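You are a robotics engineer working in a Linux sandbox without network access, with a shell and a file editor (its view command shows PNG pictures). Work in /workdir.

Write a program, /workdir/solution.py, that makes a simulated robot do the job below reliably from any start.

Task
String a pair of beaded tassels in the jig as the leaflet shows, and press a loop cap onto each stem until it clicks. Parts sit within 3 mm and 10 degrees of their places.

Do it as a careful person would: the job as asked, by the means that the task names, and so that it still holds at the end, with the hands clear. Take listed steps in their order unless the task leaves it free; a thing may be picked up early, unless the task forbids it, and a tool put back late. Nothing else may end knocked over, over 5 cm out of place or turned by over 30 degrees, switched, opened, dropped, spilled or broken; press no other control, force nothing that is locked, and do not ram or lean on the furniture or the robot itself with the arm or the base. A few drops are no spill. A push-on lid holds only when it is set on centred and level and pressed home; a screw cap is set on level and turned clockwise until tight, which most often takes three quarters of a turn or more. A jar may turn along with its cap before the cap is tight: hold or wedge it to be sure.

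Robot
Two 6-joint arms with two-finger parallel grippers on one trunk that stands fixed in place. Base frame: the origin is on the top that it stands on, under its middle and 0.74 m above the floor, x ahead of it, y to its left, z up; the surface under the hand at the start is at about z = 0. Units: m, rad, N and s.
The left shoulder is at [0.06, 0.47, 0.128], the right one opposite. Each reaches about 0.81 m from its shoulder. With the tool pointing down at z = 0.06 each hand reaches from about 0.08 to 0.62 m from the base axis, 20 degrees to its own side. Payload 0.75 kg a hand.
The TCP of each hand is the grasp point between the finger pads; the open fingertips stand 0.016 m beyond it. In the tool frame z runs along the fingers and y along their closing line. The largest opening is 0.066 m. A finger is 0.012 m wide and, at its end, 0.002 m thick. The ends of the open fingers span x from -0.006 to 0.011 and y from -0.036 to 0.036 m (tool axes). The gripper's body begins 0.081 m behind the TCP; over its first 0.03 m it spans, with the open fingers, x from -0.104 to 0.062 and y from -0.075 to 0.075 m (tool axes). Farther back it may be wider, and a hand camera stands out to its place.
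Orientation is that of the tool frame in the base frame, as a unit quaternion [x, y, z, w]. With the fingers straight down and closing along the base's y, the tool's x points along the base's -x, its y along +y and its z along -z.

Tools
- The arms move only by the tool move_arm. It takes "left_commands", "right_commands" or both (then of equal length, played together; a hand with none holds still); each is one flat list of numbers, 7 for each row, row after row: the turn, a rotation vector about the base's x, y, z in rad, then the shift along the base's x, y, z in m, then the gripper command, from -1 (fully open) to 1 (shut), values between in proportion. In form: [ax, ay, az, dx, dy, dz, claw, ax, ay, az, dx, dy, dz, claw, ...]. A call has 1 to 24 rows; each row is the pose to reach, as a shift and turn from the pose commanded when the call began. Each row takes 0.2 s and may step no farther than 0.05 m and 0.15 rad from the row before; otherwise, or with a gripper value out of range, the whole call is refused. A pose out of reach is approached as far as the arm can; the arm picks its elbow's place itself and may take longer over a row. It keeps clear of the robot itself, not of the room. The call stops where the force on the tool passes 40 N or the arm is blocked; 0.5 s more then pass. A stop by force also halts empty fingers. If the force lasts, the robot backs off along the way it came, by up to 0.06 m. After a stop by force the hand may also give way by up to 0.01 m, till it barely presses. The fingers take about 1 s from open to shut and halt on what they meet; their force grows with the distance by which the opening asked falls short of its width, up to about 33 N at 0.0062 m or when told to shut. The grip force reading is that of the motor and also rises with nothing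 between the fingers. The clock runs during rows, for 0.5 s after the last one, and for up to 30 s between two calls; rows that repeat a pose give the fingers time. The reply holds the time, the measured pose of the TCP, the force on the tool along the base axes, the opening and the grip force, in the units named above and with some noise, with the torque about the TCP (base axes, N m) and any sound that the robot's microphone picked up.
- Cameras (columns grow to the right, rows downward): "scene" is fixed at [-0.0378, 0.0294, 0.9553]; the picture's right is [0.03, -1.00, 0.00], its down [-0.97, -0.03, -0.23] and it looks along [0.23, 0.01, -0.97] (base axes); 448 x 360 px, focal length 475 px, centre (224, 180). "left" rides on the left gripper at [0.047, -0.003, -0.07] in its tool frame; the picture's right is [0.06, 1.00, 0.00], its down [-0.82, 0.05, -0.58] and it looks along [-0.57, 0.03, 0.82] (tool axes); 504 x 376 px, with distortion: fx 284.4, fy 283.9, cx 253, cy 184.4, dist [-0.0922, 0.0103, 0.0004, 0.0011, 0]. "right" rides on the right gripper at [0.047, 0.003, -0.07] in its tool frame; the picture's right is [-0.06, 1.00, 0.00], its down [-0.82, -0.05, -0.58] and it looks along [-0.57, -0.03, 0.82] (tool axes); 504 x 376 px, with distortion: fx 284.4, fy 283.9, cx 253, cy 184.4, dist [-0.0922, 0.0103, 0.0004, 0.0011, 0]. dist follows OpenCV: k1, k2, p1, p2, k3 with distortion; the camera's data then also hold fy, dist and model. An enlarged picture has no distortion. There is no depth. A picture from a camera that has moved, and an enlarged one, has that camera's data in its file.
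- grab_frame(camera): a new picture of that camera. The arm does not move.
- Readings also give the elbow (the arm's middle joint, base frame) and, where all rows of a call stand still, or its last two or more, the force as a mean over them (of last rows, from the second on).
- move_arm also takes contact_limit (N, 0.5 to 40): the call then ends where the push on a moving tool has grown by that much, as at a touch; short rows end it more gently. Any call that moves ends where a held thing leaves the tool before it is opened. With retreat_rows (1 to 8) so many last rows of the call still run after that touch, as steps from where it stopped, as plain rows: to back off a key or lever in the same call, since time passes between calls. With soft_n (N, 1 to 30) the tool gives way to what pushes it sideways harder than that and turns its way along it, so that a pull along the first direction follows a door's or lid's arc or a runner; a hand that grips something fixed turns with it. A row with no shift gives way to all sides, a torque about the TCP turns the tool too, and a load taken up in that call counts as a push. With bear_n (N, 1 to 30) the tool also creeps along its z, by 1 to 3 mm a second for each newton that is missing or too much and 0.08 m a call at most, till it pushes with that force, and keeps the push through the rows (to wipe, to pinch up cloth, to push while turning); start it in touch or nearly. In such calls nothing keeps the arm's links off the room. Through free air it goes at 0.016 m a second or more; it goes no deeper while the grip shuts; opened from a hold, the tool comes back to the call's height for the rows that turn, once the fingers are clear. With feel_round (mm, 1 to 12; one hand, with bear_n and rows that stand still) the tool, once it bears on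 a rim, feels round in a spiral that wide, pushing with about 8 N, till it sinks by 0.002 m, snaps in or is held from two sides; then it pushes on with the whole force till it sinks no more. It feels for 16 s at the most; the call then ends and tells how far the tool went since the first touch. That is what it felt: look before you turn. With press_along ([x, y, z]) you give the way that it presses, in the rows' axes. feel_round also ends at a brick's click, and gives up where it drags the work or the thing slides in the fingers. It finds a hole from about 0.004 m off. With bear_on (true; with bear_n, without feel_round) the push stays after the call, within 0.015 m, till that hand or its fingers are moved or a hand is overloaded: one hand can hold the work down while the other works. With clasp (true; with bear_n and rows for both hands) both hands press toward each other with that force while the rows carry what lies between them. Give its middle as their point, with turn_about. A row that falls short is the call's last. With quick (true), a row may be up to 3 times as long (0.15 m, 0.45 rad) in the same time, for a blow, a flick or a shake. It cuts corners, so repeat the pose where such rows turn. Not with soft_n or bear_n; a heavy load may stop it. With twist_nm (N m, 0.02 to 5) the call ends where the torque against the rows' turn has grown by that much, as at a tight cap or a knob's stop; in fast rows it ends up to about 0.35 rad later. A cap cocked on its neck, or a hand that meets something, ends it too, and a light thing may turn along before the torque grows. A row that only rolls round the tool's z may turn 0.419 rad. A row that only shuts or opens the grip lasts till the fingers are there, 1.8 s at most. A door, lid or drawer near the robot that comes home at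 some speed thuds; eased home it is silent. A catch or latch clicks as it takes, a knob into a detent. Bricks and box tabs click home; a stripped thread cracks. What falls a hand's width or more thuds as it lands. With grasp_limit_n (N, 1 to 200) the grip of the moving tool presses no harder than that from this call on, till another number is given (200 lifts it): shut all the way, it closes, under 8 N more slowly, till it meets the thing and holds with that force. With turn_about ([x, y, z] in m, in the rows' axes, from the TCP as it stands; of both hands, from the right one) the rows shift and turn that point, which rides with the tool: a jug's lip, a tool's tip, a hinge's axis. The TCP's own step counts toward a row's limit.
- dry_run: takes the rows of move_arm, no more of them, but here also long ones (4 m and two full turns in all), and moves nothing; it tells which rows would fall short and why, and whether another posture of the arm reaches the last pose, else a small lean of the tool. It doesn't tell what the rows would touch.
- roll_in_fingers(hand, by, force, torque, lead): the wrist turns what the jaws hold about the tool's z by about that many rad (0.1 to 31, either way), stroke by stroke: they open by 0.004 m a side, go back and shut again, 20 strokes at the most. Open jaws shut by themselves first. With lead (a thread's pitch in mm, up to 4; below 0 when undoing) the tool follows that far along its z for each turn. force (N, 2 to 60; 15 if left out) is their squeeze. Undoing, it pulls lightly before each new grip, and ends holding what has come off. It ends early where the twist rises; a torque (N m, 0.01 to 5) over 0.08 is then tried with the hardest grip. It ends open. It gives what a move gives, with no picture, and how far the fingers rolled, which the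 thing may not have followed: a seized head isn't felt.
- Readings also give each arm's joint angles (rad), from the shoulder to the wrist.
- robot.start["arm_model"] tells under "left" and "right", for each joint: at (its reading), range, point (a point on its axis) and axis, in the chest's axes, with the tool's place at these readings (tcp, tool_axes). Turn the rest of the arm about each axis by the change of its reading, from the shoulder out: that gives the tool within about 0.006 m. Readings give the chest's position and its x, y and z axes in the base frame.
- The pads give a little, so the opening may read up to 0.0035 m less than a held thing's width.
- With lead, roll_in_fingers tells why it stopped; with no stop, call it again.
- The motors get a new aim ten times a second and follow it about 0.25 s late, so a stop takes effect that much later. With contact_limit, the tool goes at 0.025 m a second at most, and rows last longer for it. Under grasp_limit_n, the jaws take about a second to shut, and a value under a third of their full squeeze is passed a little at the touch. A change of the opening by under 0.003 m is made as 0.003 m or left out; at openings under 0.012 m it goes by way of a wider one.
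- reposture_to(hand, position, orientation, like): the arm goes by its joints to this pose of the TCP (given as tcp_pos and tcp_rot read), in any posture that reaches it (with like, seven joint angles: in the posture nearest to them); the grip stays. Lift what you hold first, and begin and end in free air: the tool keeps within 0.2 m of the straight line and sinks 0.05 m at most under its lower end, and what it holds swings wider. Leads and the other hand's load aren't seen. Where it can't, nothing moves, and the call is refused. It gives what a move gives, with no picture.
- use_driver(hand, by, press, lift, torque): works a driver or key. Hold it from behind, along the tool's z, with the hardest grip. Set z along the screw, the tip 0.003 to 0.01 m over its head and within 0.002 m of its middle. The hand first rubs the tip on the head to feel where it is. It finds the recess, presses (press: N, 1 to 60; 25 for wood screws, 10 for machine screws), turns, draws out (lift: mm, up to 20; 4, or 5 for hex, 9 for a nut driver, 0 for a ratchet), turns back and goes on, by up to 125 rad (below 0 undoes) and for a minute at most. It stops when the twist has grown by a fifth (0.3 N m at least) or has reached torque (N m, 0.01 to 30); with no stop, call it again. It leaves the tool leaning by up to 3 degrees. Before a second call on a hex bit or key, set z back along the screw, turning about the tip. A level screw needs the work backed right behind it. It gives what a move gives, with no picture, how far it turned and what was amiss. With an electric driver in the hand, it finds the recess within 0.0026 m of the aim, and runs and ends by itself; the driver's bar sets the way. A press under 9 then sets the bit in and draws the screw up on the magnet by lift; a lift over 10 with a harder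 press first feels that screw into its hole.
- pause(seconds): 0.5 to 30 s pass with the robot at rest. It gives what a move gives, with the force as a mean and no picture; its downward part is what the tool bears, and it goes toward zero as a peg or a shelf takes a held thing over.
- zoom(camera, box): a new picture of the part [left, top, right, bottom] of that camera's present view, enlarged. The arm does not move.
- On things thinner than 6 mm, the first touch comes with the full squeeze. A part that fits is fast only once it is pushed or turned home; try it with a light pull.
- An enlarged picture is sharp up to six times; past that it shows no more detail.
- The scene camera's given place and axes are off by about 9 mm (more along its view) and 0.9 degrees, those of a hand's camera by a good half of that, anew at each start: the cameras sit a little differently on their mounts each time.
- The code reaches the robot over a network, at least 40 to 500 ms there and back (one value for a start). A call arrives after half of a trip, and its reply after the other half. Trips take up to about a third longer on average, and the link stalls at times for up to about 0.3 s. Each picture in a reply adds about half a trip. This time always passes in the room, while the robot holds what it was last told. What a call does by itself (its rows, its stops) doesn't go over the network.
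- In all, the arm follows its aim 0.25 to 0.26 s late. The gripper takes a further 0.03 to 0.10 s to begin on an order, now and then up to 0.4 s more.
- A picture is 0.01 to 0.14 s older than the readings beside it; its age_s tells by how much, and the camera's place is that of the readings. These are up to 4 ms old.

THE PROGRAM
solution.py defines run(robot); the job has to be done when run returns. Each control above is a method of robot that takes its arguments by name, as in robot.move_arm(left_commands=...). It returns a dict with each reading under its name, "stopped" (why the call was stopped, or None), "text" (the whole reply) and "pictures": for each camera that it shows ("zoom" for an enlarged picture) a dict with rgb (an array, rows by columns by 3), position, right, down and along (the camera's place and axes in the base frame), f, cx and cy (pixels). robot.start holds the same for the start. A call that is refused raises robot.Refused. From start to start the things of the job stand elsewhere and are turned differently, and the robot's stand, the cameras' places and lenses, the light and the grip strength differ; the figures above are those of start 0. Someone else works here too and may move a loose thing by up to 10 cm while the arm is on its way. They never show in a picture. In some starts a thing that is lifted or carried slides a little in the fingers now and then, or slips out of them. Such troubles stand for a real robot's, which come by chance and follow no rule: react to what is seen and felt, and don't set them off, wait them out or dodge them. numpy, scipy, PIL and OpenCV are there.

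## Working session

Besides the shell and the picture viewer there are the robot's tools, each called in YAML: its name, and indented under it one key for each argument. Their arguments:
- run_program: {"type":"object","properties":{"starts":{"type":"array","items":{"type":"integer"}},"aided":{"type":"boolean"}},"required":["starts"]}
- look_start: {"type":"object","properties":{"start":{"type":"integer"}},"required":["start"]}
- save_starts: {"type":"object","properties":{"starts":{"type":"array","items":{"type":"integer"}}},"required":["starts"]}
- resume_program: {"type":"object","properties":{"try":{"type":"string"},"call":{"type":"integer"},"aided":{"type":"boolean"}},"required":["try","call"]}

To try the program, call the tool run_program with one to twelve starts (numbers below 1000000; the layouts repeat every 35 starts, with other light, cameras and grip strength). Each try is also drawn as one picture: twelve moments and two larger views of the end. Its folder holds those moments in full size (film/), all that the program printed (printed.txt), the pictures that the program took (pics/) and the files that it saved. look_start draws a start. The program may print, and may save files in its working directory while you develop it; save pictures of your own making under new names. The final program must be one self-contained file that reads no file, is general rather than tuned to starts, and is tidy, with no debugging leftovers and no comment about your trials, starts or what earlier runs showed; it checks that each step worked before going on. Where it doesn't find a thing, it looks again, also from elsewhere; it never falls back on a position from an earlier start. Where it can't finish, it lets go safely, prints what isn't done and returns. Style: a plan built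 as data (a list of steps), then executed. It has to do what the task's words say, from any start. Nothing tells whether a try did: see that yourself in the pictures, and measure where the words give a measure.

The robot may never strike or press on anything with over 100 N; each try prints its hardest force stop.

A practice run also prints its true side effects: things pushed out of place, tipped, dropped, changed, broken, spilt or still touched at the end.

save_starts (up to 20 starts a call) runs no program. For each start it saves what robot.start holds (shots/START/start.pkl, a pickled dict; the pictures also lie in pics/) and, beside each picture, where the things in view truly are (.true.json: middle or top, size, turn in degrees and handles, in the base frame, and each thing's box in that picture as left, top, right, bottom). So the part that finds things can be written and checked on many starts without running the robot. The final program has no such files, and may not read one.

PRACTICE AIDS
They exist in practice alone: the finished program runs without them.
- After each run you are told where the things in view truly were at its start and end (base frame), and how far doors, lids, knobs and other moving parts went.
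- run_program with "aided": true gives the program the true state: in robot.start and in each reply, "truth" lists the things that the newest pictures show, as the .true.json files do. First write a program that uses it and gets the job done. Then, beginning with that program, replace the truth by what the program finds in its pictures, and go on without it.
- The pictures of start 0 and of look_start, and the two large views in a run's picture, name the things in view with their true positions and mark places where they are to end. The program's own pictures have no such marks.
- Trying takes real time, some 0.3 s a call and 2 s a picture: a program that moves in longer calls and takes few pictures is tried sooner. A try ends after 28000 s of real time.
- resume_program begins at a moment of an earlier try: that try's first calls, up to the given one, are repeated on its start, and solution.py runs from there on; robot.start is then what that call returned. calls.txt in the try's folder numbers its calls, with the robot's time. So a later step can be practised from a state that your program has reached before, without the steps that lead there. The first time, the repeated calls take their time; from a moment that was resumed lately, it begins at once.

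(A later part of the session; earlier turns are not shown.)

```bash
cd /workdir && cat src/i_cap.py src/j_job.py; for f in ed.py load.py rec.py devlog.py full.py show.sh vw.py t_ov.py t_tip.py; do echo "#### $f"; cat $f; done
```

```text
# ---------------------------------------------------------------- the loop caps

# Where the middle of a cap's top lies when the fingertips, shut on its loop, bear on it.
TIP_SPOT = np.array([4, 0, 15.7]) * MM
LOOP_JAWS, LOOP_TOLERANCE = 18 * MM, 4 * DEG
PRESS_FORCES = (8, 15, 21, 27, 33)


def loop_error(room, cap):
    """By how much a cap has to turn for its loop to run along the jig."""
    loop, wanted = cap.axes[:, 0], room.lengthwise()
    return (np.arctan2(np.cross(loop, wanted)[2], loop @ wanted) + np.pi / 2) % np.pi - np.pi / 2


def on_loop(cap, yaw, pitch):
    """The tool's pose with the fingertips on a cap's top."""
    axes = tool_axes(yaw, pitch)
    return Pose(cap.position + UP * KINDS["loop cap"].foot - axes @ TIP_SPOT, axes)


def choose_stroke(room, stem, cap, active):
    """An arm, a yaw to take the loop at, a yaw to turn it to, and a pitch; the turn is as complete as can be."""
    error, options = loop_error(room, cap), []
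    first = np.arctan2(cap.axes[1, 0], cap.axes[0, 0])
    start, extra, share, pitch = grid([first, first + np.pi], [0, -np.pi * np.sign(error)], [1, 0.5], np.arange(-30, 31, 10) * DEG).T
    end = start + (error + extra) * share
    for arm in room.arms:
        stations = [shifted(on_loop(cap, start, pitch), UP * APPROACH)]
        stations += [on_loop(cap, yaw, pitch) for yaw in np.linspace(start, end, 6)]
        costs = pose_costs(room.obstacles(arm, [stem]), stations, LOOP_JAWS, 2 * MM)
        costs += (pitch / (12 * DEG)) ** 2 + np.abs(end - start) + 30 * (share < 1) + 3 * (arm is not active)
        options.append((costs.min(), arm, *np.c_[start, end, pitch][costs.argmin()]))
    cost, *stroke = min(options, key=lambda option: option[0])
    if not np.isfinite(cost):
        raise Trouble("there is no way to the loop")
    return stroke


def press(arm, goal):
    """Bears down on a cap ever harder; tells whether it clicked."""
    for force in PRESS_FORCES:
        reply = arm.push(goal, TIP_SPOT, -UP * force)
        DEV('down', arm, goal, TIP_SPOT)  # dev
        if reply["stopped"] or clicked(reply):
            break
    eased = arm.glide(goal, 0.3)
    return clicked(reply) or clicked(eased)


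def clicked(reply):
    return any(sound in str(reply.get("heard")) for sound in ("snap", "click"))


def fasten(room, stem, kind):
    """Takes a cap by its loop, turns the loop along the jig and presses the cap home."""
    for _ in range(5):
        if stem.strung[-1] is not kind:
            string(room, stem, kind)
        arm = next((arm for arm in room.arms if not is_parked(arm)), stem.arm)
        cap = find_topmost(room, arm, stem)
        if cap is None:
            if not stem.fast:
                stem.strung.pop()
                room.stale = True
            raise Trouble("the loop cap does not show on its stem")
        if stem.fast and abs(loop_error(room, cap)) < LOOP_TOLERANCE:
            return
        arm, start, end, pitch = choose_stroke(room, stem, cap, arm)
        arm.jaws = LOOP_JAWS
        travel(room, arm, shifted(on_loop(cap, start, pitch), UP * APPROACH))
        cap = find_upright(arm, LOOPED_CAP, cap.position, 4 * MM) or cap
        descend(arm, shifted(on_loop(cap, start, pitch), UP * 2.5 * MM), UP * APPROACH)
        arm.set_jaws(0, grasp_limit_n=GRIP_FORCE)
        DEV('shut', arm)  # dev
        if arm.opening < 4 * MM:
            yaws = np.linspace(start, end, 2 + int(abs(end - start) / 0.15))
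            arm.follow(list(arm.kinematics.posture(*on_loop(cap, yaws, pitch + 0 * yaws))), 0.5)
            DEV('hover', arm, on_loop(cap, end, pitch), TIP_SPOT)  # dev
            stem.fast = stem.fast or press(arm, on_loop(cap, end, pitch))
        withdraw(arm, stem, LOOP_JAWS)
    raise Trouble("the loop does not run along the jig" if stem.fast else "the loop cap did not click")


# ---------------------------------------------------------------- the job

Step = namedtuple("Step", "action kind stem words")
STRINGING = ["tassel", "bell cap", "silk ball", "stone spacer", "drum bead", "stone spacer", "pearl"]
# Each step of the leaflet is done on both stems before the next; the arm that ends one begins the next.
PLAN = [Step(string, KINDS[name], stem, f"set the {name} in place")
        for n, name in enumerate(STRINGING) for stem in ((1, 0) if n % 2 else (0, 1))]
PLAN += [Step(action, KINDS["loop cap"], stem, words) for stem in (1, 0)
         for action, words in ((string, "set the loop cap on"), (fasten, "turn the loop and press the cap home"))]


def get_bearings(arms):
    """Surveys the table, calibrates the arms on what they saw, and maps the room."""
    models, views = [arm.kinematics for arm in arms], []
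    for variant in range(len(SURVEY_VARIANTS)):
        try:
            views += survey(arms, variant)
            features, agreeing = calibrate(models, views)
            DEV('cal', agreeing)  # dev
            if min(agreeing) < 100:
                raise Trouble("too little shows in several pictures at once")
            motion = level(models, views)
            return Room(arms, views, features @ turn(motion[:3]).T + motion[3:])
        except Trouble as trouble:
            print(f"Looking again: {trouble}.")
    raise Trouble("the table could not be made out")


def recover(room, stem, kind):
    """Frees the hands after a mishap; tells whether the part has got to its place all the same."""
    placed = False
    for arm in room.arms:
        if is_parked(arm):
            continue
        arm.set_jaws(arm.jaws)
        at_stem = norm((arm.pose().position - stem.tip)[:2]) < 25 * MM
        rise = stem.tip[2] + (30 * MM if at_stem else 0) - arm.pose().position[2]
        if is_holding(arm):
            arm.lift(max(rise, APPROACH), 0.3)
            put_down(room, arm, arm.pose().position)
            continue
        lost, arm.load = arm.load is not None, None
        arm.set_jaws(max(arm.opening, 18 * MM, (kind.width + 10 * MM) * at_stem))
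        arm.lift(max(rise, APPROACH))
        placed = lost and at_stem and confirm(room, arm, stem, kind)
        room.stale |= lost and not placed
    return placed


def carry_out(room, step):
    """Does a step, with some more tries after mishaps; tells whether it is done."""
    stem = room.stems[step.stem]
    for _ in range(5):
        try:
            step.action(room, stem, step.kind)
            return True
        except Trouble as trouble:
            print(f"Trouble on the {stem.arm.hand} stem: {trouble}.")
            DEV('TROUBLE', trouble)  # dev
        for _ in range(3):
            with contextlib.suppress(Trouble):
                if recover(room, stem, step.kind):
                    return True
                break
    return False


def run(robot):
    arms, undone = [Arm(robot, hand) for hand in HANDS], []
    try:
        room = get_bearings(arms)
    except Trouble as trouble:
        print(f"Nothing is done: {trouble}.")
        return
    for step in PLAN:
        DEV('STEP', step.words, step.stem)  # dev
        if any(failed.stem == step.stem for failed in undone) or not carry_out(room, step):
            undone.append(step)
    for arm in arms:
        with contextlib.suppress(Trouble):
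            park(room, arm)
    for step in undone:
        print(f"Not done on the {HANDS[step.stem]} stem: {step.words}.")
    if not undone:
        print("Both tassels are strung and both caps have clicked.")
#### ed.py
def sub(p,a,b):
    p='/workdir/src/'+p; s=open(p).read(); assert s.count(a)==1,(p,s.count(a),a); open(p,'w').write(s.replace(a,b))
def between(p,a,b,new):
    p='/workdir/src/'+p; s=open(p).read(); i=s.index(a); j=s.index(b,i+1) if b else len(s); open(p,'w').write(s[:i]+new+s[j:])
#### load.py
import glob,sys,types
def load(extra=''):
    m=types.ModuleType('sol'); sys.modules['sol']=m
    for f in sorted(glob.glob('/workdir/src/*.py')): exec(compile(open(f).read(),f,'exec'),m.__dict__)
    exec(extra,m.__dict__); return m
#### rec.py
"""development only: records calls for replay"""
import pickle,cv2,numpy as np,time
def pack(r):
    r=dict(r)
    if 'pictures' in r: r['pictures']={k:{**v,'rgb':cv2.imencode('.png',v['rgb'],[cv2.IMWRITE_PNG_COMPRESSION,1])[1]} for k,v in r['pictures'].items()}
    return r
def unpack(r):
    r=dict(r)
    if 'pictures' in r: r['pictures']={k:{**v,'rgb':cv2.imdecode(v['rgb'],1)} for k,v in r['pictures'].items()}
    return r
class Rec:
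    def __init__(s,robot):
        s._r=robot; s.start=robot.start; s.Refused=robot.Refused; s.f=open('log.pkl','wb'); s.n=0; s.clock=0; s.truth={}; s.put(('start',{},pack(robot.start)))
    def put(s,x): pickle.dump(x,s.f); s.f.flush()
    def __getattr__(s,name):
        def call(**kw):
            try: r=getattr(s._r,name)(**kw)
            except s.Refused as e:
                s.put((name,kw,{'refused':str(e)})); raise
            s.n+=1; s.clock=r.get('clock',s.clock); s.last=r; s.put((name,kw,pack(r))); return r
        return call
def read(run):
    out=[]; f=open(run+'/log.pkl','rb')
    while True:
        try: out.append(pickle.load(f))
        except Exception: return out
class End(BaseException): pass
class Replay:
    class Refused(Exception): pass
    def __init__(s,run): s.L=read(run); s.start=unpack(s.L[0][2]); s.i=0; s.n=0; s.clock=0
    def __getattr__(s,name):
        def call(**kw):
            s.i+=1
            if s.i>=len(s.L) or s.L[s.i][0]!=name: raise End(f'replay ends at {s.i}: {name}')
            r=s.L[s.i][2]
            if 'refused' in r: raise s.Refused(r['refused'])
            s.n+=1; s.clock=r.get('clock',s.clock); s.last=r; return unpack(r)
        return call
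#### devlog.py
"""development only: prints and pictures"""
import sys,numpy as np,cv2,time,pickle
import sol; from sol import *
from viz import draw
np.set_printoptions(precision=1,suppress=True,linewidth=200)
ST={'n':0,'robot':None,'off':np.zeros(3),'t0':time.time()}
def out(*a):
    r=ST['robot']
    if 'f' not in ST: ST['f']=open('dev.txt','w')
    print(f'[{r.n} {r.clock:.0f}s {time.time()-ST["t0"]:.0f}r]',*a,file=ST['f'],flush=True)
def save(tag,im):
    ST['n']+=1; cv2.putText(im,f"{ST['n']} {tag}",(3,14),0,.45,(0,255,255),1,cv2.LINE_AA); cv2.imwrite(f"d{ST['n']:03d}_{tag.split()[0]}.jpg",im)
def near_truth(p,r=.03):
    T=ST['robot'].last.get('truth',[]); return [(t['name'].split()[-2][:5],*[int(round(v)) for v in (np.array(t['centre'])+ST['off']-p)*1e3],t['tilt']) for t in T if norm((np.array(t['centre'])+ST['off']-p)[:2])<r and 'jig' not in t['name']]
def name_of(sh): return next((k.name for k in KINDS.values() if k.shape is sh),'loop cap' if sh is LOOPED_CAP else 'socket' if sh is SOCKET else 'rod')
def DEV(tag,*a):
    r=ST['robot']
    if tag in('examine','held','target'):
        sh,f,view,g=a[:4]; nm=name_of(sh)
        c=f.position+(f.axes[:,2]*.04 if sh is TASSEL and tag=='examine' else 0); rad=(.1 if tag=='examine' else .04) if sh is TASSEL else sh.extent+5*MM
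        save(f'{tag} {nm} {f.score:.2f}',draw(sh,f,patch(view,c,rad),220))
        tilt=f'pitch {np.arctan2(f.axes[0,2],-f.axes[2,2])/DEG:.0f} roll {np.arcsin(f.axes[1,2])/DEG:.0f}' if tag=='held' else f'tilt {angle_between(f.axes[:,2],UP)/DEG:.0f}'
        out(tag,nm,f'#{ST["n"]} {f.score:.2f} at',f.position*1e3,'moved',(f.position-g.position)*1e3,f'turned {angle_between(f.axes[:,2],g.axes[:,2])/DEG:.0f}' if tag=='held' else '',tilt,*([near_truth(f.position,.012),{k.name[:5]:round(x.evidence) for k,x in a[4].fits.items()},len(a[4].views)] if tag=='examine' else []),f'loop {np.arctan2(f.axes[1,0],f.axes[0,0])/DEG%180:.0f}' if sh is LOOPED_CAP and tag=='target' else '')
        with open('views.pkl','ab') as fh:
            v=copy.copy(view); v.rgb=cv2.imencode('.png',view.rgb)[1]; pickle.dump((ST['n'],tag,nm,tuple(f),v,tuple(g),r.last.get('truth',[]),ST['off']),fh)
    elif tag=='stock':
        room=a[0]; j=[t for t in r.start.get('truth',[]) if 'jig' in t['name']]
        if j: ST['off']=(room.jig.position-j[0]['centre'])*[1,1,0]
        out(tag,'jig',room.jig.position*1e3,f'yaw {np.arctan2(room.jig.axes[1,0],room.jig.axes[0,0])/DEG%180:.0f} off',ST['off']*1e3,' '.join(f'{p.kind.name[:5]}({p.pose.position[0]*1e3:.0f},{p.pose.position[1]*1e3:.0f}){p.surety:.1f}' for p in room.parts))
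    elif tag=='pick':
        p,b=a; out(tag,p.kind.name,p.pose.position*1e3,f'known {p.known}',b.arm.hand,f'direct {b.direct} cost {b.cost:.1f}')
    elif tag=='grasp':
        arm,g=a; out(tag,'miss',arm.miss(g.tool,PAD_SPOTS[1])*1e3,f'cost {g.cost:.1f} jaws {g.jaws*1e3:.0f} tilt {angle_between(g.tool.axes[:,2],-UP)/DEG:.0f} pitch {np.arctan2(g.held.axes[0,2],-g.held.axes[2,2])/DEG:.0f} spot',g.held.position*1e3)
    elif tag=='shut':
        arm,=a; out(tag,f'opening {arm.opening*1e3:.1f} force',r.last[arm.hand+'_finger_force'],r.last['stopped'] or '')
    elif tag in('hover','down'):
        arm,g,e=a; out(tag,'miss',arm.miss(g,e)*1e3,'F',r.last[arm.hand+'_contact_force'],f'op {arm.opening*1e3:.1f}',r.last['stopped'] or '',r.last.get('heard',''))
    elif tag=='done':
        arm,stem=a; out(tag,near_truth(stem.socket*[1,1,0])[-3:])
    else: out(tag,*a)
sol.DEV=DEV
#### full.py
from load import load
S=load(); import devlog
def main(robot):
    devlog.ST['robot']=robot; S.run(robot)
#### show.sh
# show.sh RUNPREFIX [first last] : montage of the dev pictures
cd /workdir; d=$(ls -d runs/$1* | tail -1); python3 - $d ${2:-0} ${3:-999} <<'P'
import sys,glob; from mont import mont
F=[f for f in sorted(glob.glob(sys.argv[1]+'/d[0-9]*.jpg')) if int(sys.argv[2])<=int(f.split('/')[-1][1:4])<=int(sys.argv[3])]
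mont(F,'tmp/m.png',min(7,len(F)))
P
#### vw.py
from sv import *
def read_views(run):
    import glob
    f=open(glob.glob(f'runs/{run}*')[0]+'/views.pkl','rb'); out=[]
    while True:
        try: n,tag,nm,ft,v,g,T,off=pickle.load(f)
        except EOFError: return out
        v.rgb=cv2.imdecode(v.rgb,1); out.append((n,tag,nm,Fit(*ft),v,Pose(*g[:2]),T,off))
#### t_ov.py
from vw import *
from viz import draw
from mont import mont
import sys
V={x[0]:x for x in read_views(sys.argv[1])}; ims=[]
for i in map(int,sys.argv[2:]):
    n,tag,nm,f,v,g,T,off=V[i]; sh={'rod':rod(.012),'socket':SOCKET,'loop cap':LOOPED_CAP}.get(nm) or KINDS[nm].shape
    p=patch(v,f.position,.03 if nm=='tassel' else sh.extent+2*MM,held=tag=='held'); p.rgb=(255*(p.rgb/255.)**.6).astype(np.uint8)
    ims.append(draw(sh,f,p,380))
mont(ims,'tmp/m.png',4,labels=sys.argv[2:])
#### t_tip.py
from vw import *
import sys
V=read_views(sys.argv[1]); G={}
for n,tag,nm,f,v,g,T,off in V:
    if nm=='rod' and f.score>.55: G.setdefault((v.kinematics.shoulder[1]>0,round(f.position[0]/.03)),[]).append((n,f.position,v.position))
for k,g in G.items():
    P=np.array([x[1] for x in g]); C=np.array([x[2] for x in g]); r=unit(P-C); O=np.eye(3)-r[:,:,None]*r[:,None]
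    p=np.linalg.solve(O.sum(0)+1e-6*np.eye(3),(O@P[...,None]).sum(0)[:,0]+1e-6*P[0]); print(k,p*1e3)
    for x,ri in zip(g,r): print('  ',x[0],(ri[:2]/ri[2]).round(2),((x[1]-p)*1e3)[:2].round(1),((x[1]+ri*(p[2]-x[1][2])/ri[2]-p)*1e3)[:2].round(1))
for n,tag,nm,f,v,g,T,off in V:
    if tag=='held' and n<100:
        tcp,tool=v.kinematics.chain(v.q)[:2]; p=tcp+tool@f.position+(tool@f.axes[:,2]*.051 if nm=='tassel' else 0); ax=tool@f.axes[:,2]
        print(n,nm,(p*1e3).round(1),round(angle_between(ax,UP)/DEG),[(t['name'][-6:],((np.array(t['centre'])+off-p)*1e3).round(1).tolist(),t['tilt']) for t in T if norm(np.array(t['centre'])+off-p)<.012 or 'pink tassel' in t['name'] and norm((np.array(t['centre'])+off-p)[:2])<.012 and nm=='bell cap'])
```

```bash
cd /workdir && ls runs | tail -5; cut -c1-230 runs/015*/dev.txt | head -120
```

```text
011_start1
012_start3
013_start19
014_start19
015_start1
[40 46s 69r] cal [np.int64(1809), np.int64(1482)]
[40 46s 106r] stock jig [239.2  20.4  40. ] yaw 56 off [ 4.2 -0.6  0. ] silk (329,268)1.0 silk (202,-177)1.0 tasse(313,311)1.0 tasse(314,-233)1.0 bell (234,-268)1.0 bell (257,311)1.0 spare(258,199)1.0 stone(184,-247)1.0 stone(202,
[40 46s 106r] STEP set the tassel in place 0
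[40 46s 107r] pick tassel [312.8 311.2  35.8] known False left direct True cost 0.2
[42 79s 143r] examine tassel #1 0.56 at [314.2 312.   30.1] moved [ 1.4  0.8 -5.7]  tilt 1 [('pink', -1, -2, 60, 0)] {'tasse': 43, 'silk ': 18} 1 
[42 79s 144r] pick tassel [314.2 312.   30.1] known True left direct True cost 0.3
[45 86s 152r] grasp miss [0.4 0.6 0.1] cost 0.3 jaws 14 tilt 6 pitch 5 spot [-3.6  0.  94.7]
[46 88s 155r] shut opening 1.5 force 16.7 
[49 92s 164r] held tassel #2 0.43 at [-1.4  0.3 91.4] moved [ 1.5  0.2 -3.9] turned 1 pitch 6 roll -0 
[50 92s 165r] target socket #3 0.70 at [266.9  62.2  39.8] moved [-0.4  0.4 -0.2]  tilt 1 
[52 95s 169r] held tassel #4 0.43 at [ 1.   0.8 90. ] moved [ 2.4  0.5 -1.4] turned 4 pitch 2 roll -1 
[55 99s 174r] hover miss [-0.1 -0.2 -0.3] F [1.5, -2.1, -3.3] op 1.5  
[56 101s 176r] down miss [-0.3 -3.1  5.6] F [2.8, -7.3, 12.6] op 1.3  
[59 104s 182r] held tassel #5 0.33 at [-3.1  0.3 90.4] moved [-4.2 -0.5  0.4] turned 6 pitch 8 roll -1 
[60 104s 183r] target socket #6 0.67 at [266.7  62.3  39.8] moved [-0.2  0.1 -0.2]  tilt 1 
[62 107s 187r] held tassel #7 0.39 at [-1.7  1.1 90. ] moved [ 1.4  0.8 -0.4] turned 3 pitch 5 roll -2 
[67 113s 195r] hover miss [-1.4  0.9  0.1] F [1.1, -1.5, -2.4] op 1.5  
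[68 115s 198r] down miss [ 0.5 -4.5  5.7] F [2.3, -6.2, 14.8] op 1.3  
[71 118s 204r] held tassel #8 0.34 at [-4.2 -1.1 89.4] moved [-2.5 -2.2 -0.5] turned 4 pitch 8 roll -0 
[72 118s 205r] target socket #9 0.72 at [267.   62.1  39.8] moved [ 0.3 -0.2 -0.2]  tilt 1 
[74 120s 209r] held tassel #10 0.36 at [-3.8 -0.8 88.9] moved [ 0.5  0.4 -0.6] turned 1 pitch 8 roll 0 
[75 122s 211r] hover miss [-0.5 -0.2  1.2] F [-1.5, 5.2, -1.1] op 1.5  
[76 124s 213r] down miss [ 0.4 -0.2 -1. ] F [-0.5, -1.2, 4.0] op 1.5  
[77 124s 215r] held tassel #11 0.38 at [-2.8  0.  88.4] moved [ 1.   0.8 -0.5] turned 1 pitch 7 roll -0 
[78 126s 218r] down miss [ 0.3  0.6 -0.2] F [0.8, -1.0, 3.9] op 1.5  
[79 127s 220r] down miss [ 0.1  0.6 -1. ] F [-1.1, 0.4, 2.1] op 1.5  
[82 130s 225r] target rod #12 0.60 at [267.5  62.1 178. ] moved [0.5 0.  0. ]  tilt 0 
[82 130s 225r] done [('pink', 1, -1, 96, 0)]
[82 130s 225r] STEP set the tassel in place 1
[82 130s 226r] pick tassel [ 313.5 -232.7   36.8] known False right direct True cost 0.2
[85 138s 239r] examine tassel #13 0.56 at [ 313.1 -232.3   32.9] moved [-0.4  0.4 -3.9]  tilt 0 [('pink', 0, 1, 57, 0)] {'tasse': 41, 'silk ': 25} 1 
[85 138s 239r] pick tassel [ 313.1 -232.3   32.9] known True right direct True cost 0.3
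[89 146s 247r] grasp miss [-0.4  0.  -0.1] cost 0.3 jaws 14 tilt 5 pitch 5 spot [-3.6  0.  94.7]
[90 148s 249r] shut opening 1.3 force 16.8 
[93 153s 256r] held tassel #14 0.39 at [-2.9 -0.1 93.7] moved [-0.2 -0.4 -2.8] turned 0 pitch 5 roll -0 
[94 153s 257r] target socket #15 0.76 at [211.4 -22.4  39.9] moved [ 0.2 -1.4 -0.1]  tilt 1 
[96 155s 260r] held tassel #16 0.41 at [-1.7  0.2 92.5] moved [ 1.1  0.2 -1.2] turned 2 pitch 3 roll -1 
[100 160s 268r] hover miss [ 0.1 -0.5 -0.5] F [0.0, 2.5, 3.6] op 1.3  
[101 162s 270r] down miss [0.6 0.2 0.6] F [1.0, 2.8, 4.8] op 1.3  
[102 162s 271r] held tassel #17 0.46 at [-1.4  0.3 92.5] moved [ 0.4  0.1 -0. ] turned 0 pitch 3 roll -1 
[103 164s 274r] down miss [ 0.9 -0.3  1. ] F [0.7, 3.5, 4.7] op 1.3  
[104 165s 277r] down miss [0.5 0.2 0.6] F [0.7, 2.5, 5.3] op 1.3  
[107 168s 282r] target rod #18 0.71 at [212.  -22.5 178. ] moved [ 0.6 -0.1 -0. ]  tilt 0 
[107 168s 282r] done [('pink', -1, 2, 96, 0)]
[107 168s 282r] STEP set the bell cap in place 1
[107 168s 282r] pick bell cap [ 234.  -267.9   11.2] known False right direct True cost 2.9
[109 173s 291r] examine bell cap #19 0.57 at [ 233.5 -268.1   12.5] moved [-0.5 -0.2  1.3]  tilt 29 [('bell', 0, 1, 0, 29)] {'bell ': 30, 'loop ': -5} 1 
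[109 173s 291r] pick bell cap [ 233.5 -268.1   12.6] known False right direct True cost 2.3
[111 179s 304r] examine bell cap #20 0.51 at [ 233.9 -268.7   13.3] moved [ 0.4 -0.6  0.8]  tilt 26 [('bell', -1, 2, 0, 29)] {'bell ': 44, 'loop ': -8} 2 
[111 179s 304r] pick bell cap [ 233.9 -268.7   13.3] known True right direct True cost 4.9
[113 189s 313r] examine bell cap #21 0.58 at [ 233.3 -268.3   13.1] moved [-0.5  0.5 -0.3]  tilt 29 [('bell', 0, 2, 0, 29)] {'bell ': 25} 3 
[113 189s 314r] pick bell cap [ 233.3 -268.3   13.1] known True right direct True cost 2.3
[118 198s 323r] grasp miss [1.3 0.9 1.1] cost 2.3 jaws 36 tilt 9 pitch 20 spot [5.  0.  7.7]
[119 199s 328r] shut opening 24.0 force 16.5 
[122 205s 339r] held bell cap #22 0.56 at [ 6.2 -0.2  8.4] moved [-0.3  0.1 -0.3] turned 0 pitch 20 roll 0 
[123 205s 341r] target rod #23 0.68 at [212.  -22.3 178. ] moved [0.6 0.  0. ]  tilt 0 
[125 208s 344r] held bell cap #24 0.55 at [ 6.1 -0.2  8.6] moved [-0.1  0.   0.2] turned 0 pitch 20 roll 0 
[126 210s 347r] hover miss [-0.6 -0.1 -0.1] F [2.3, 15.2, 3.3] op 23.8  
[127 212s 349r] down miss [ 0.2 -1.2  0. ] F [0.4, 2.7, 4.4] op 23.8  
[128 212s 350r] held bell cap #25 0.54 at [ 6.1 -0.2  8.7] moved [-0.   0.   0.1] turned 0 pitch 19 roll 0 
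[129 214s 353r] down miss [ 0.3 -1.1  0.9] F [0.3, 1.1, 4.3] op 23.8  
[130 216s 356r] down miss [-0.2 -2.1  1.5] F [-1.0, 1.4, 4.6] op 23.8  
[133 219s 359r] target bell cap #26 0.55 at [211.  -21.8  84.2] moved [-1.1  0.6 -0. ]  tilt 0 
[133 219s 359r] done [('pink', -1, 2, 96, 0), ('bell', -1, 2, 84, 0)]
[133 219s 359r] STEP set the bell cap in place 0
[133 219s 360r] pick bell cap [256.6 311.1  14.3] known False left direct False cost inf
[136 228s 373r] examine bell cap #27 0.55 at [256.6 311.1  17.8] moved [ 0.  -0.   3.4]  tilt 5 [('bell', 1, -1, -2, 0)] {'bell ': 26, 'loop ': 2} 1 
[136 228s 373r] pick bell cap [256.6 311.1  17.8] known True left direct True cost 4.2
[139 239s 383r] examine bell cap #28 0.57 at [258.2 311.4  17.3] moved [ 1.6  0.3 -0.5]  tilt 4 [('bell', -1, -1, -1, 0)] {'bell ': 28} 2 
[139 239s 384r] pick bell cap [258.2 311.4  17.3] known True left direct True cost 1.9
[141 244s 389r] grasp miss [0.  0.2 0.3] cost 1.9 jaws 36 tilt 1 pitch 5 spot [4.3 0.  9.5]
[142 245s 390r] shut opening 24.0 force 13.0 
[145 249s 397r] held bell cap #29 0.45 at [3.2 0.2 8.6] moved [-2.  -1.   0.3] turned 1 pitch 6 roll -1 
[146 249s 399r] target rod #30 0.66 at [269.1  62.8 178. ] moved [ 2.1  0.7 -0. ]  tilt 0 
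[148 252s 403r] held bell cap #31 0.50 at [3.6 0.2 8.1] moved [ 0.3 -0.  -0.5] turned 1 pitch 6 roll 0 
[151 256s 409r] hover miss [0.4 0.5 0.3] F [4.4, -12.7, 3.2] op 24.0  
[152 258s 411r] down miss [ 0.5 -0.5  5.2] F [3.9, -9.1, 9.8] op 24.0  
[153 258s 413r] held bell cap #32 0.55 at [9.2 0.2 8.6] moved [ 5.6 -0.1  0.5] turned 42 pitch 48 roll -1 
[154 261s 418r] down miss [-0.9  0.6  0.1] F [-0.5, 2.1, 1.6] op 24.0  
[155 263s 422r] down miss [-1.6  1.3 -0.2] F [1.1, -1.5, 4.2] op 24.0  
[158 266s 426r] target bell cap #33 0.38 at [270.7  60.5  84.1] moved [ 1.6 -2.3 -0.1]  tilt 2 
[158 266s 426r] done [('pink', 1, -1, 96, 0)]
[158 266s 426r] STEP set the silk ball in place 0
[158 266s 427r] pick silk ball [329.4 267.6  16.2] known False left direct True cost 1.1
[160 271s 433r] examine silk ball #34 0.74 at [328.3 270.1  18.9] moved [-1.1  2.5  2.7]  tilt 0 [('silk', 0, -2, 1, 0)] {'tasse': -5, 'silk ': 52} 1 
[160 271s 434r] pick silk ball [328.3 270.1  18.9] known True left direct True cost 0.7
[163 279s 440r] grasp miss [-0.6 -0.1  0.1] cost 0.7 jaws 37 tilt 0 pitch 0 spot [ 4.   0.  10.5]
[164 280s 443r] shut opening 24.6 force 16.5 
[167 285s 451r] held silk ball #35 0.69 at [2.7 0.2 8.4] moved [-1.1 -0.9 -0.4] turned 0 pitch 0 roll 0 
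[168 285s 453r] target rod #36 0.69 at [268.2  63.6 178. ] moved [-0.9  0.8  0. ]  tilt 1 
[170 287s 457r] held silk ball #37 0.70 at [2.6 0.2 8.3] moved [-0.   0.  -0.1] turned 0 pitch 0 roll 0 
[171 289s 459r] hover miss [0.  0.4 0.6] F [1.5, -2.0, 4.3] op 24.6  
[172 291s 462r] down miss [-0.7  1.  -0.3] F [1.6, -3.2, 4.8] op 24.6  
[173 291s 463r] held silk ball #38 0.59 at [2.7 0.2 8.3] moved [ 0.   0.  -0.1] turned 0 pitch 0 roll 0 
[174 293s 466r] down miss [-1.4  1.7 -2.1] F [2.0, -4.2, 4.4] op 24.6  
[175 295s 470r] down miss [-1.2  1.4  0.3] F [-0.5, -1.7, 4.2] op 24.6  
[178 298s 474r] target silk ball #39 0.22 at [268.5  66.8 103.2] moved [ 0.3  3.2 -0.1]  tilt 1 
[180 302s 478r] target silk ball #40 0.09 at [264.3  60.3 103.3] moved [-3.9 -3.2  0. ]  tilt 0 
[182 306s 482r] target silk ball #41 0.22 at [272.1  67.6 103.3] moved [ 3.9  4.  -0. ]  tilt 1 
[182 306s 482r] done [('pink', 1, 0, 96, 0), ('silk', 1, 0, 88, 0)]
[182 306s 482r] TROUBLE the silk ball has not got to its place
[225 360s 586r] stock jig [239.5  20.6  39.8] yaw 56 off [ 4.5 -0.4  0. ] silk (202,-176)1.0 bell (331,30)1.0 spare(257,201)1.0 stone(202,-120)1.0 stone(184,-246)1.0 drum (358,-103)0.9 silk (338,559)0.9 pearl(151,-131)0.9 loop (25
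[225 360s 586r] pick silk ball [ 202.2 -176.2   16.7] known False left direct True cost 3.2
[228 397s 620r] examine silk ball #42 0.75 at [ 201.7 -175.3   18.7] moved [-0.5  0.8  2.1]  tilt 0 [('silk', 0, 0, 1, 0)] {'tasse': 1, 'silk ': 52} 1 
[228 397s 620r] pick silk ball [ 201.7 -175.3   18.7] known True left direct True cost 2.4
[230 400s 624r] examine silk ball #43 0.68 at [ 201.7 -175.4   19.1] moved [-0.  -0.1  0.4]  tilt 0 [('silk', 0, 0, 1, 0)] {'silk ': 50} 2 
[230 400s 624r] pick silk ball [ 201.7 -175.4   19.1] known True left direct True cost 2.7
[234 407s 631r] grasp miss [-1.2 -0.8 -0.1] cost 2.7 jaws 37 tilt 30 pitch 30 spot [ 4.   0.  10.5]
[235 409s 633r] shut opening 24.9 force 12.5 
[238 413s 641r] held silk ball #44 0.64 at [ 3.5 -0.2  9.2] moved [ 0.5  1.3 -1.4] turned 1 pitch 29 roll 0 
[239 413s 643r] target rod #45 0.62 at [268.7  62.5 178. ] moved [ 0.5 -1.1  0. ]  tilt 1 
[241 416s 647r] held silk ball #46 0.62 at [3.3 0.1 9.6] moved [-0.2  0.3  0.4] turned 1 pitch 29 roll -0 
[242 417s 649r] hover miss [ 0.   0.2 -0.5] F [-0.2, 1.2, 2.6] op 24.9  
[243 419s 651r] down miss [-0.8 -0.3  1.7] F [0.5, -0.9, 4.6] op 24.9  
[244 419s 652r] held silk ball #47 0.61 at [3.3 0.2 9.6] moved [-0.   0.1  0.1] turned 0 pitch 29 roll -0 
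[245 421s 655r] down miss [-0.9  0.5  1.1] F [0.2, -1.2, 3.8] op 24.9  
[246 424s 661r] down miss [-0.6  1.1  1. ] F [-0.6, -1.0, 4.5] op 24.9  
[249 426s 666r] target silk ball #48 0.44 at [267.6  63.2 103.8] moved [-1.1  0.7  0.5]  tilt 2 
[249 426s 666r] done [('pink', 2, 1, 96, 0), ('silk', 2, 1, 88, 0), ('silk', 1, 1, 111, 0)]
[249 426s 666r] STEP set the silk ball in place 1
```

View /workdir/start0/pics/000_scene.png

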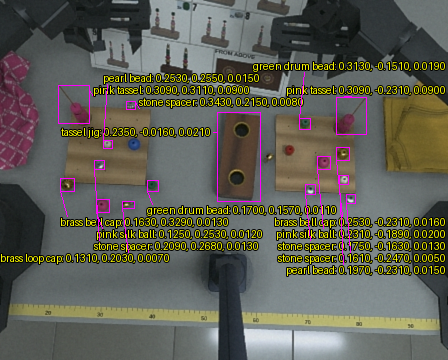

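```bash
cd /workdir && grep -v -E "pick |examine |stock " runs/015*/dev.txt | sed -n 88,230p | cut -c1-170
```

```text
[245 421s 655r] down miss [-0.9  0.5  1.1] F [0.2, -1.2, 3.8] op 24.9  
[246 424s 661r] down miss [-0.6  1.1  1. ] F [-0.6, -1.0, 4.5] op 24.9  
[249 426s 666r] target silk ball #48 0.44 at [267.6  63.2 103.8] moved [-1.1  0.7  0.5]  tilt 2 
[249 426s 666r] done [('pink', 2, 1, 96, 0), ('silk', 2, 1, 88, 0), ('silk', 1, 1, 111, 0)]
[249 426s 666r] STEP set the silk ball in place 1
[389 708s 1101r] TROUBLE no silk ball could be found and taken
[528 991s 1568r] TROUBLE no silk ball could be found and taken
[661 1252s 1988r] TROUBLE no silk ball could be found and taken
[784 1459s 2342r] TROUBLE no silk ball could be found and taken
[908 1703s 2711r] TROUBLE no silk ball could be found and taken
[908 1703s 2711r] STEP set the stone spacer in place 1
[908 1703s 2711r] STEP set the stone spacer in place 0
[914 1746s 2746r] grasp miss [-0.  -1.2  0.4] cost 2.6 jaws 30 tilt 0 pitch 0 spot [ 4.   0.  12.5]
[915 1747s 2748r] shut opening 17.2 force 12.8 
[918 1751s 2756r] held stone spacer #72 0.66 at [ 1.3  0.2 14.1] moved [-0.5 -0.9  0.6] turned 1 pitch 1 roll -0 
[919 1751s 2758r] target rod #73 0.64 at [267.5  61.9 177.9] moved [-1.2 -0.6 -0.1]  tilt 1 
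[921 1754s 2761r] held stone spacer #74 0.58 at [ 1.4  0.2 14. ] moved [ 0.   0.  -0.1] turned 0 pitch 1 roll 0 
[923 1757s 2764r] hover miss [-0.7 -0.1 -0.8] F [2.4, -4.4, 1.9] op 17.2  
[924 1758s 2768r] down miss [-0.2  0.1  0.9] F [3.8, -8.9, 4.6] op 17.2  
[925 1758s 2769r] held stone spacer #75 0.54 at [ 1.2  0.2 14.2] moved [-0.1  0.   0.2] turned 1 pitch 1 roll -0 
[926 1760s 2771r] down miss [-1.6 -0.8  1. ] F [3.7, -8.5, 4.0] op 17.2  
[927 1763s 2775r] down miss [-0.9  1.3  0.1] F [1.0, -1.5, 5.1] op 17.2  
[930 1766s 2779r] target stone spacer #76 0.39 at [268.5  64.5 119.2] moved [1.  2.6 0.1]  tilt 2 
[930 1766s 2779r] done [('silk', 2, 0, 88, 0), ('stone', 2, 0, 127, 0), ('silk', 1, 0, 111, 0)]
[930 1766s 2779r] STEP set the drum bead in place 0
[934 1775s 2789r] grasp miss [-0.8  0.2 -0.2] cost 1.2 jaws 32 tilt 4 pitch 5 spot [ 4.   0.  10.5]
[935 1777s 2791r] shut opening 18.7 force 16.4 
[938 1780s 2797r] held drum bead #78 0.70 at [3.5 0.1 8.8] moved [-0.   0.3 -0.6] turned 1 pitch 5 roll -0 
[939 1780s 2798r] target rod #79 0.61 at [267.1  62.4 178. ] moved [-0.4  0.5 -0. ]  tilt 0 
[941 1783s 2801r] held drum bead #80 0.72 at [3.5 0.1 8.9] moved [-0.   0.1  0. ] turned 0 pitch 5 roll -0 
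[943 1786s 2804r] hover miss [0.4 0.1 0.6] F [-6.0, 10.7, -5.8] op 18.7  
[944 1788s 2807r] down miss [-0.2  0.5 -2.7] F [4.0, -7.6, 2.7] op 18.7  
[945 1788s 2808r] held drum bead #81 0.70 at [3.4 0.1 8.8] moved [-0.1 -0.  -0.1] turned 1 pitch 6 roll -0 
[946 1790s 2810r] down miss [ 0.   0.9 -0.7] F [5.5, -11.6, 2.7] op 18.7  
[947 1792s 2814r] down miss [-0.5  1.7  0.8] F [1.2, -2.2, 4.4] op 18.7  
[950 1794s 2820r] target drum bead #82 0.56 at [268.9  63.7 134.9] moved [1.8 1.3 0.3]  tilt 3 
[950 1794s 2820r] done [('stone', 2, 0, 127, 0), ('drum', 1, 0, 142, 0), ('silk', 1, 0, 111, 0)]
[950 1794s 2820r] STEP set the drum bead in place 1
[950 1794s 2820r] STEP set the stone spacer in place 1
[950 1794s 2820r] STEP set the stone spacer in place 0
[960 1822s 2853r] grasp miss [-0.6  0.2 -0.7] cost 2.1 jaws 30 tilt 5 pitch 40 spot [ 4.   0.  10.5]
[961 1824s 2855r] shut opening 17.2 force 16.4 
[964 1828s 2863r] held stone spacer #86 0.67 at [ 2.6  0.  10.7] moved [-1.5  1.1  0.2] turned 4 pitch 38 roll 3 
[965 1828s 2864r] target rod #87 0.71 at [268.7  62.7 178. ] moved [ 1.6  0.3 -0. ]  tilt 1 
[967 1830s 2868r] held stone spacer #88 0.57 at [ 2.6  0.1 10.6] moved [-0.   0.  -0.1] turned 1 pitch 40 roll 3 
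[969 1833s 2873r] hover miss [-0.5  0.1 -0.8] F [-0.3, -1.2, 3.8] op 17.2  
[970 1835s 2877r] down miss [-0.1  0.1 -0.9] F [-0.4, -0.6, 3.8] op 17.2  
[971 1835s 2878r] held stone spacer #89 0.60 at [ 2.6  0.1 10.4] moved [ 0.   0.  -0.1] turned 1 pitch 40 roll 3 
[972 1837s 2883r] down miss [-0.6  0.3 -0.2] F [1.3, -1.3, 4.5] op 17.2  
[973 1838s 2887r] down miss [-1.1 -0.1  1.6] F [-0.1, -1.2, 5.3] op 17.2  
[976 1841s 2892r] target stone spacer #90 0.46 at [270.1  62.  150.7] moved [ 1.4 -0.6  0.6]  tilt 3 
[976 1841s 2892r] done [('drum', 1, 0, 142, 0), ('stone', 2, 0, 157, 0), ('silk', 1, 0, 110, 0)]
[976 1841s 2892r] STEP set the pearl in place 0
[982 1856s 2906r] grasp miss [-0.1 -0.4 -0. ] cost 1.7 jaws 28 tilt 0 pitch 0 spot [ 4.   0.  12.5]
[983 1857s 2907r] shut opening 15.8 force 16.4 
[986 1862s 2913r] held pearl #92 0.54 at [ 3.7  0.5 13.5] moved [-1.  -0.7  1. ] turned 1 pitch 0 roll -1 
[987 1862s 2914r] target rod #93 0.67 at [267.1  62.8 178. ] moved [-1.6  0.1  0. ]  tilt 2 
[989 1864s 2917r] held pearl #94 0.57 at [ 3.9  0.3 13.5] moved [ 0.2 -0.2 -0.1] turned 1 pitch -1 roll -0 
[991 1867s 2919r] hover miss [-0.2  0.3  0.1] F [-2.9, 5.0, -5.3] op 15.8  
[992 1869s 2921r] down miss [-0.6  0.1  0.9] F [1.7, -4.9, 4.7] op 15.8  
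[993 1869s 2923r] held pearl #95 0.57 at [ 3.9  0.2 13.4] moved [ 0.1 -0.1 -0.1] turned 0 pitch -1 roll -0 
[994 1871s 2926r] down miss [-0.2  0.3  0.2] F [3.2, -6.2, 3.6] op 15.8  
[997 1873s 2930r] target pearl #96 0.45 at [268.8  62.4 162. ] moved [ 1.7 -0.4  0.4]  tilt 3 
[997 1873s 2930r] done [('stone', 2, 0, 157, 0), ('pearl', 1, 0, 169, 0), ('silk', 1, 0, 110, 0)]
[997 1873s 2930r] STEP set the pearl in place 1
[997 1873s 2930r] STEP set the loop cap on 1
[997 1873s 2930r] STEP turn the loop and press the cap home 1
[997 1873s 2930r] STEP set the loop cap on 0
[1012 1922s 2991r] grasp miss [-0.   0.4 -0.6] cost 2.3 jaws 24 tilt 12 pitch 15 spot [ 4.   0.  12.5]
[1013 1924s 2993r] shut opening 12.5 force 11.0 
[1016 1930s 3002r] held loop cap #102 0.55 at [ 3.6 -0.3 11.4] moved [-0.8  0.2 -0.1] turned 0 pitch 15 roll 0 
[1017 1930s 3004r] target rod #103 0.67 at [269.2  60.6 178. ] moved [ 2.  -2.2  0. ]  tilt 1 
[1019 1933s 3007r] held loop cap #104 0.56 at [ 3.8 -0.2 11.3] moved [ 0.2  0.1 -0.1] turned 2 pitch 14 roll -0 
[1021 1936s 3010r] hover miss [ 0.6 -0.1  0.1] F [-3.2, -10.9, -3.8] op 12.3  
[1022 1938s 3015r] down miss [-0.9 -0.3  6.4] F [3.4, 8.5, 4.6] op 12.3  
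[1025 1941s 3024r] held loop cap #105 0.57 at [ 3.9 -0.2 11.2] moved [ 0.1 -0.  -0.1] turned 0 pitch 14 roll 0 
[1026 1941s 3026r] target rod #106 0.50 at [269.2  60.5 178. ] moved [-0. -0.  0.]  tilt 1 
[1028 1945s 3031r] held loop cap #107 0.62 at [ 4.1 -0.2 11.1] moved [ 0.2  0.1 -0.1] turned 1 pitch 13 roll -0 
[1031 1950s 3035r] hover miss [0.3 0.1 1.2] F [-5.9, -20.6, -8.5] op 12.3  
[1032 1952s 3040r] down miss [ 0.  -0.9  6.7] F [7.1, 20.3, 10.8] op 12.3  
[1035 1955s 3049r] held loop cap #108 0.59 at [ 4.1 -0.1 11. ] moved [ 0.1  0.  -0.1] turned 0 pitch 13 roll -0 
[1036 1955s 3050r] target rod #109 0.54 at [269.1  60.6 178. ] moved [-0.1  0.1  0. ]  tilt 1 
[1038 1958s 3053r] held loop cap #110 0.59 at [ 4.1 -0.1 11.1] moved [-0.   0.   0.1] turned 0 pitch 13 roll -0 
[1041 1963s 3058r] hover miss [-0.5  0.1  0. ] F [-7.0, -21.0, -9.7] op 12.3  
[1042 1965s 3063r] down miss [-1.1 -1.7  6.7] F [6.7, 20.7, 9.7] op 12.3  
[1045 1968s 3070r] held loop cap #111 0.57 at [ 3.9 -0.1 11.2] moved [-0.2  0.   0.2] turned 1 pitch 14 roll -0 
[1046 1968s 3072r] target rod #112 0.68 at [269.2  60.3 178. ] moved [ 0.2 -0.3  0. ]  tilt 1 
[1048 1971s 3075r] held loop cap #113 0.55 at [ 3.7 -0.2 11.3] moved [-0.2 -0.1  0.1] turned 1 pitch 15 roll 0 
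[1050 1974s 3079r] hover miss [-0.5 -0.2 -0.1] F [-5.7, -18.1, -8.7] op 12.3  
[1051 1976s 3083r] down miss [-0.6 -0.7  6.8] F [6.8, 21.7, 8.5] op 12.3  
[1052 1977s 3086r] TROUBLE the loop cap has not got to its place
[1059 1989s 3100r] put down loop cap [319.3 -40.2  10.4]
[1115 2120s 3269r] grasp miss [ 1.2 -1.8  1.5] cost 2.3 jaws 24 tilt 1 pitch 5 spot [ 4.   0.  12.5]
[1116 2122s 3270r] shut opening 12.3 force 11.9 
[1119 2126s 3277r] held loop cap #119 0.23 at [ 4.1  0.9 12.5] moved [ 1.2 -1.5 -1.7] turned 48 pitch 53 roll -0 
[1119 2126s 3277r] TROUBLE the loop cap does not lie in the fingers as it should
[1126 2138s 3290r] put down loop cap [160.   80.9   9.3]
[1130 2146s 3298r] grasp miss [ 0.2  0.7 -0.5] cost 2.1 jaws 24 tilt 1 pitch 5 spot [ 4.   0.  12.5]
[1131 2148s 3299r] shut opening 12.1 force 12.4 
[1134 2151s 3305r] held loop cap #121 0.46 at [5.3 0.1 8.8] moved [ 1.1  1.2 -1.6] turned 3 pitch 3 roll 1 
[1135 2151s 3306r] target rod #122 0.69 at [267.4  62.2 178. ] moved [-1.9  1.9  0. ]  tilt 1 
[1137 2154s 3310r] held loop cap #123 0.49 at [5.5 0.2 8.6] moved [ 0.1  0.1 -0.2] turned 0 pitch 3 roll 0 
[1139 2158s 3313r] hover miss [-0.1 -0.2  0.3] F [7.0, -14.8, 3.4] op 12.1  
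[1140 2159s 3316r] down miss [ 1.  -0.9  6.4] F [4.9, -10.0, 9.8] op 12.1  
[1143 2162s 3322r] held loop cap #124 0.52 at [5.4 0.2 8.3] moved [-0.  -0.1 -0.3] turned 2 pitch 4 roll -0 
[1144 2162s 3324r] target rod #125 0.51 at [267.5  61.9 178. ] moved [ 0.2 -0.3 -0. ]  tilt 1 
[1146 2165s 3327r] held loop cap #126 0.48 at [5.5 0.2 8.3] moved [ 0.1 -0.  -0. ] turned 0 pitch 4 roll -0 
[1147 2168s 3329r] hover miss [0.7 0.  0.8] F [7.6, -14.0, 3.6] op 12.1  
[1148 2169s 3332r] down miss [ 0.2 -0.6  6.6] F [4.3, -9.1, 12.7] op 12.1  
[1151 2172s 3338r] held loop cap #127 0.49 at [5.4 0.2 8.1] moved [-0.1  0.  -0.3] turned 2 pitch 6 roll -1 
[1152 2172s 3340r] target rod #128 0.62 at [267.5  62.  178. ] moved [-0.   0.1  0. ]  tilt 0 
[1154 2175s 3344r] held loop cap #129 0.47 at [5.6 0.1 7.9] moved [ 0.1 -0.  -0.2] turned 1 pitch 7 roll -0 
[1155 2178s 3347r] hover miss [-0.2 -0.2 -0.7] F [0.6, -2.5, 3.4] op 12.1  
[1156 2179s 3350r] down miss [ 0.2 -1.8  6.3] F [3.9, -7.9, 15.2] op 12.1  
[1159 2182s 3357r] held loop cap #130 0.45 at [5.1 0.1 7.6] moved [-0.4 -0.1 -0.3] turned 6 pitch 12 roll 0 
[1160 2182s 3358r] target rod #131 0.65 at [267.6  61.9 178. ] moved [ 0.1 -0.1 -0. ]  tilt 1 
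[1162 2185s 3362r] held loop cap #132 0.49 at [5.8 0.1 7.2] moved [ 0.6  0.  -0.3] turned 3 pitch 9 roll -0 
[1163 2188s 3365r] hover miss [ 0.  -0.4 -1.2] F [1.4, -2.7, 3.7] op 12.1  
[1164 2189s 3368r] down miss [-0.  -0.4  6.8] F [7.0, -9.8, 8.9] op 12.1  
[1165 2191s 3371r] TROUBLE the loop cap has not got to its place
[1173 2203s 3384r] put down loop cap [159.7  80.   11.8]
[1223 2310s 3533r] grasp miss [ 0.2  1.  -0.3] cost 7.3 jaws 24 tilt 20 pitch 70 spot [ 4.   0.  12.5]
[1224 2312s 3535r] shut opening 12.3 force 11.5 
[1227 2317s 3546r] held loop cap #136 0.55 at [ 4.8 -0.1 10.8] moved [-0.   0.8 -1. ] turned 1 pitch 70 roll -1 
[1228 2317s 3548r] target rod #137 0.31 at [268.3  58.  178. ] moved [ 0.8 -3.9  0. ]  tilt 1 
[1230 2320s 3552r] held loop cap #138 0.54 at [ 5.   0.1 10.4] moved [ 0.2  0.2 -0.4] turned 0 pitch 69 roll -1 
[1231 2320s 3554r] target rod #139 0.61 at [267.8  62.  178. ] moved [ 0.2  0.2 -0. ]  tilt 1 
[1233 2323s 3557r] held loop cap #140 0.57 at [ 5.2  0.2 10.1] moved [ 0.2  0.1 -0.3] turned 1 pitch 68 roll -1 
[1235 2326s 3560r] hover miss [ 0.1 -0.2 -0.9] F [-4.6, 4.4, 0.2] op 12.1  
[1236 2328s 3564r] down miss [ 0.9 -1.4  6.8] F [1.5, -0.8, 7.9] op 12.1  
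[1239 2331s 3572r] held loop cap #141 0.58 at [ 5.2  0.2 10. ] moved [ 0.   0.  -0.1] turned 0 pitch 68 roll -1 
[1240 2331s 3574r] target rod #142 0.46 at [267.7  61.6 178. ] moved [-0.1 -0.4  0. ]  tilt 0 
[1242 2334s 3577r] held loop cap #143 0.58 at [ 5.1  0.2 10.2] moved [-0.1  0.   0.2] turned 0 pitch 68 roll -1 
[1243 2336s 3579r] hover miss [ 0.  -0.7 -0.9] F [0.3, -1.7, 3.3] op 12.1  
[1244 2337s 3584r] down miss [ 0.1 -1.3  6.8] F [-1.3, 1.7, 8.7] op 12.1  
[1247 2340s 3593r] held loop cap #144 0.56 at [ 5.1  0.2 10.1] moved [ 0.   0.  -0.1] turned 0 pitch 69 roll -0 
[1248 2340s 3595r] target rod #145 0.54 at [268.2  61.4 178.1] moved [ 0.5 -0.2  0.1]  tilt 1 
[1250 2343s 3599r] held loop cap #146 0.56 at [ 5.1  0.2 10.2] moved [-0.  -0.   0.1] turned 0 pitch 68 roll -0 
[1251 2345s 3601r] hover miss [-0.1 -0.3 -1.5] F [1.3, -0.2, 2.8] op 12.1  
[1252 2347s 3606r] down miss [ 0.5 -1.8  6.9] F [0.8, -0.3, 8.3] op 12.1  
[1253 2348s 3611r] TROUBLE the loop cap has not got to its place
[1260 2361s 3632r] put down loop cap [139.6 141.1  11.9]
[1307 2455s 3767r] grasp miss [-0.6  0.1 -0.5] cost 1.8 jaws 24 tilt 1 pitch 0 spot [ 4.   0.  12.5]
```

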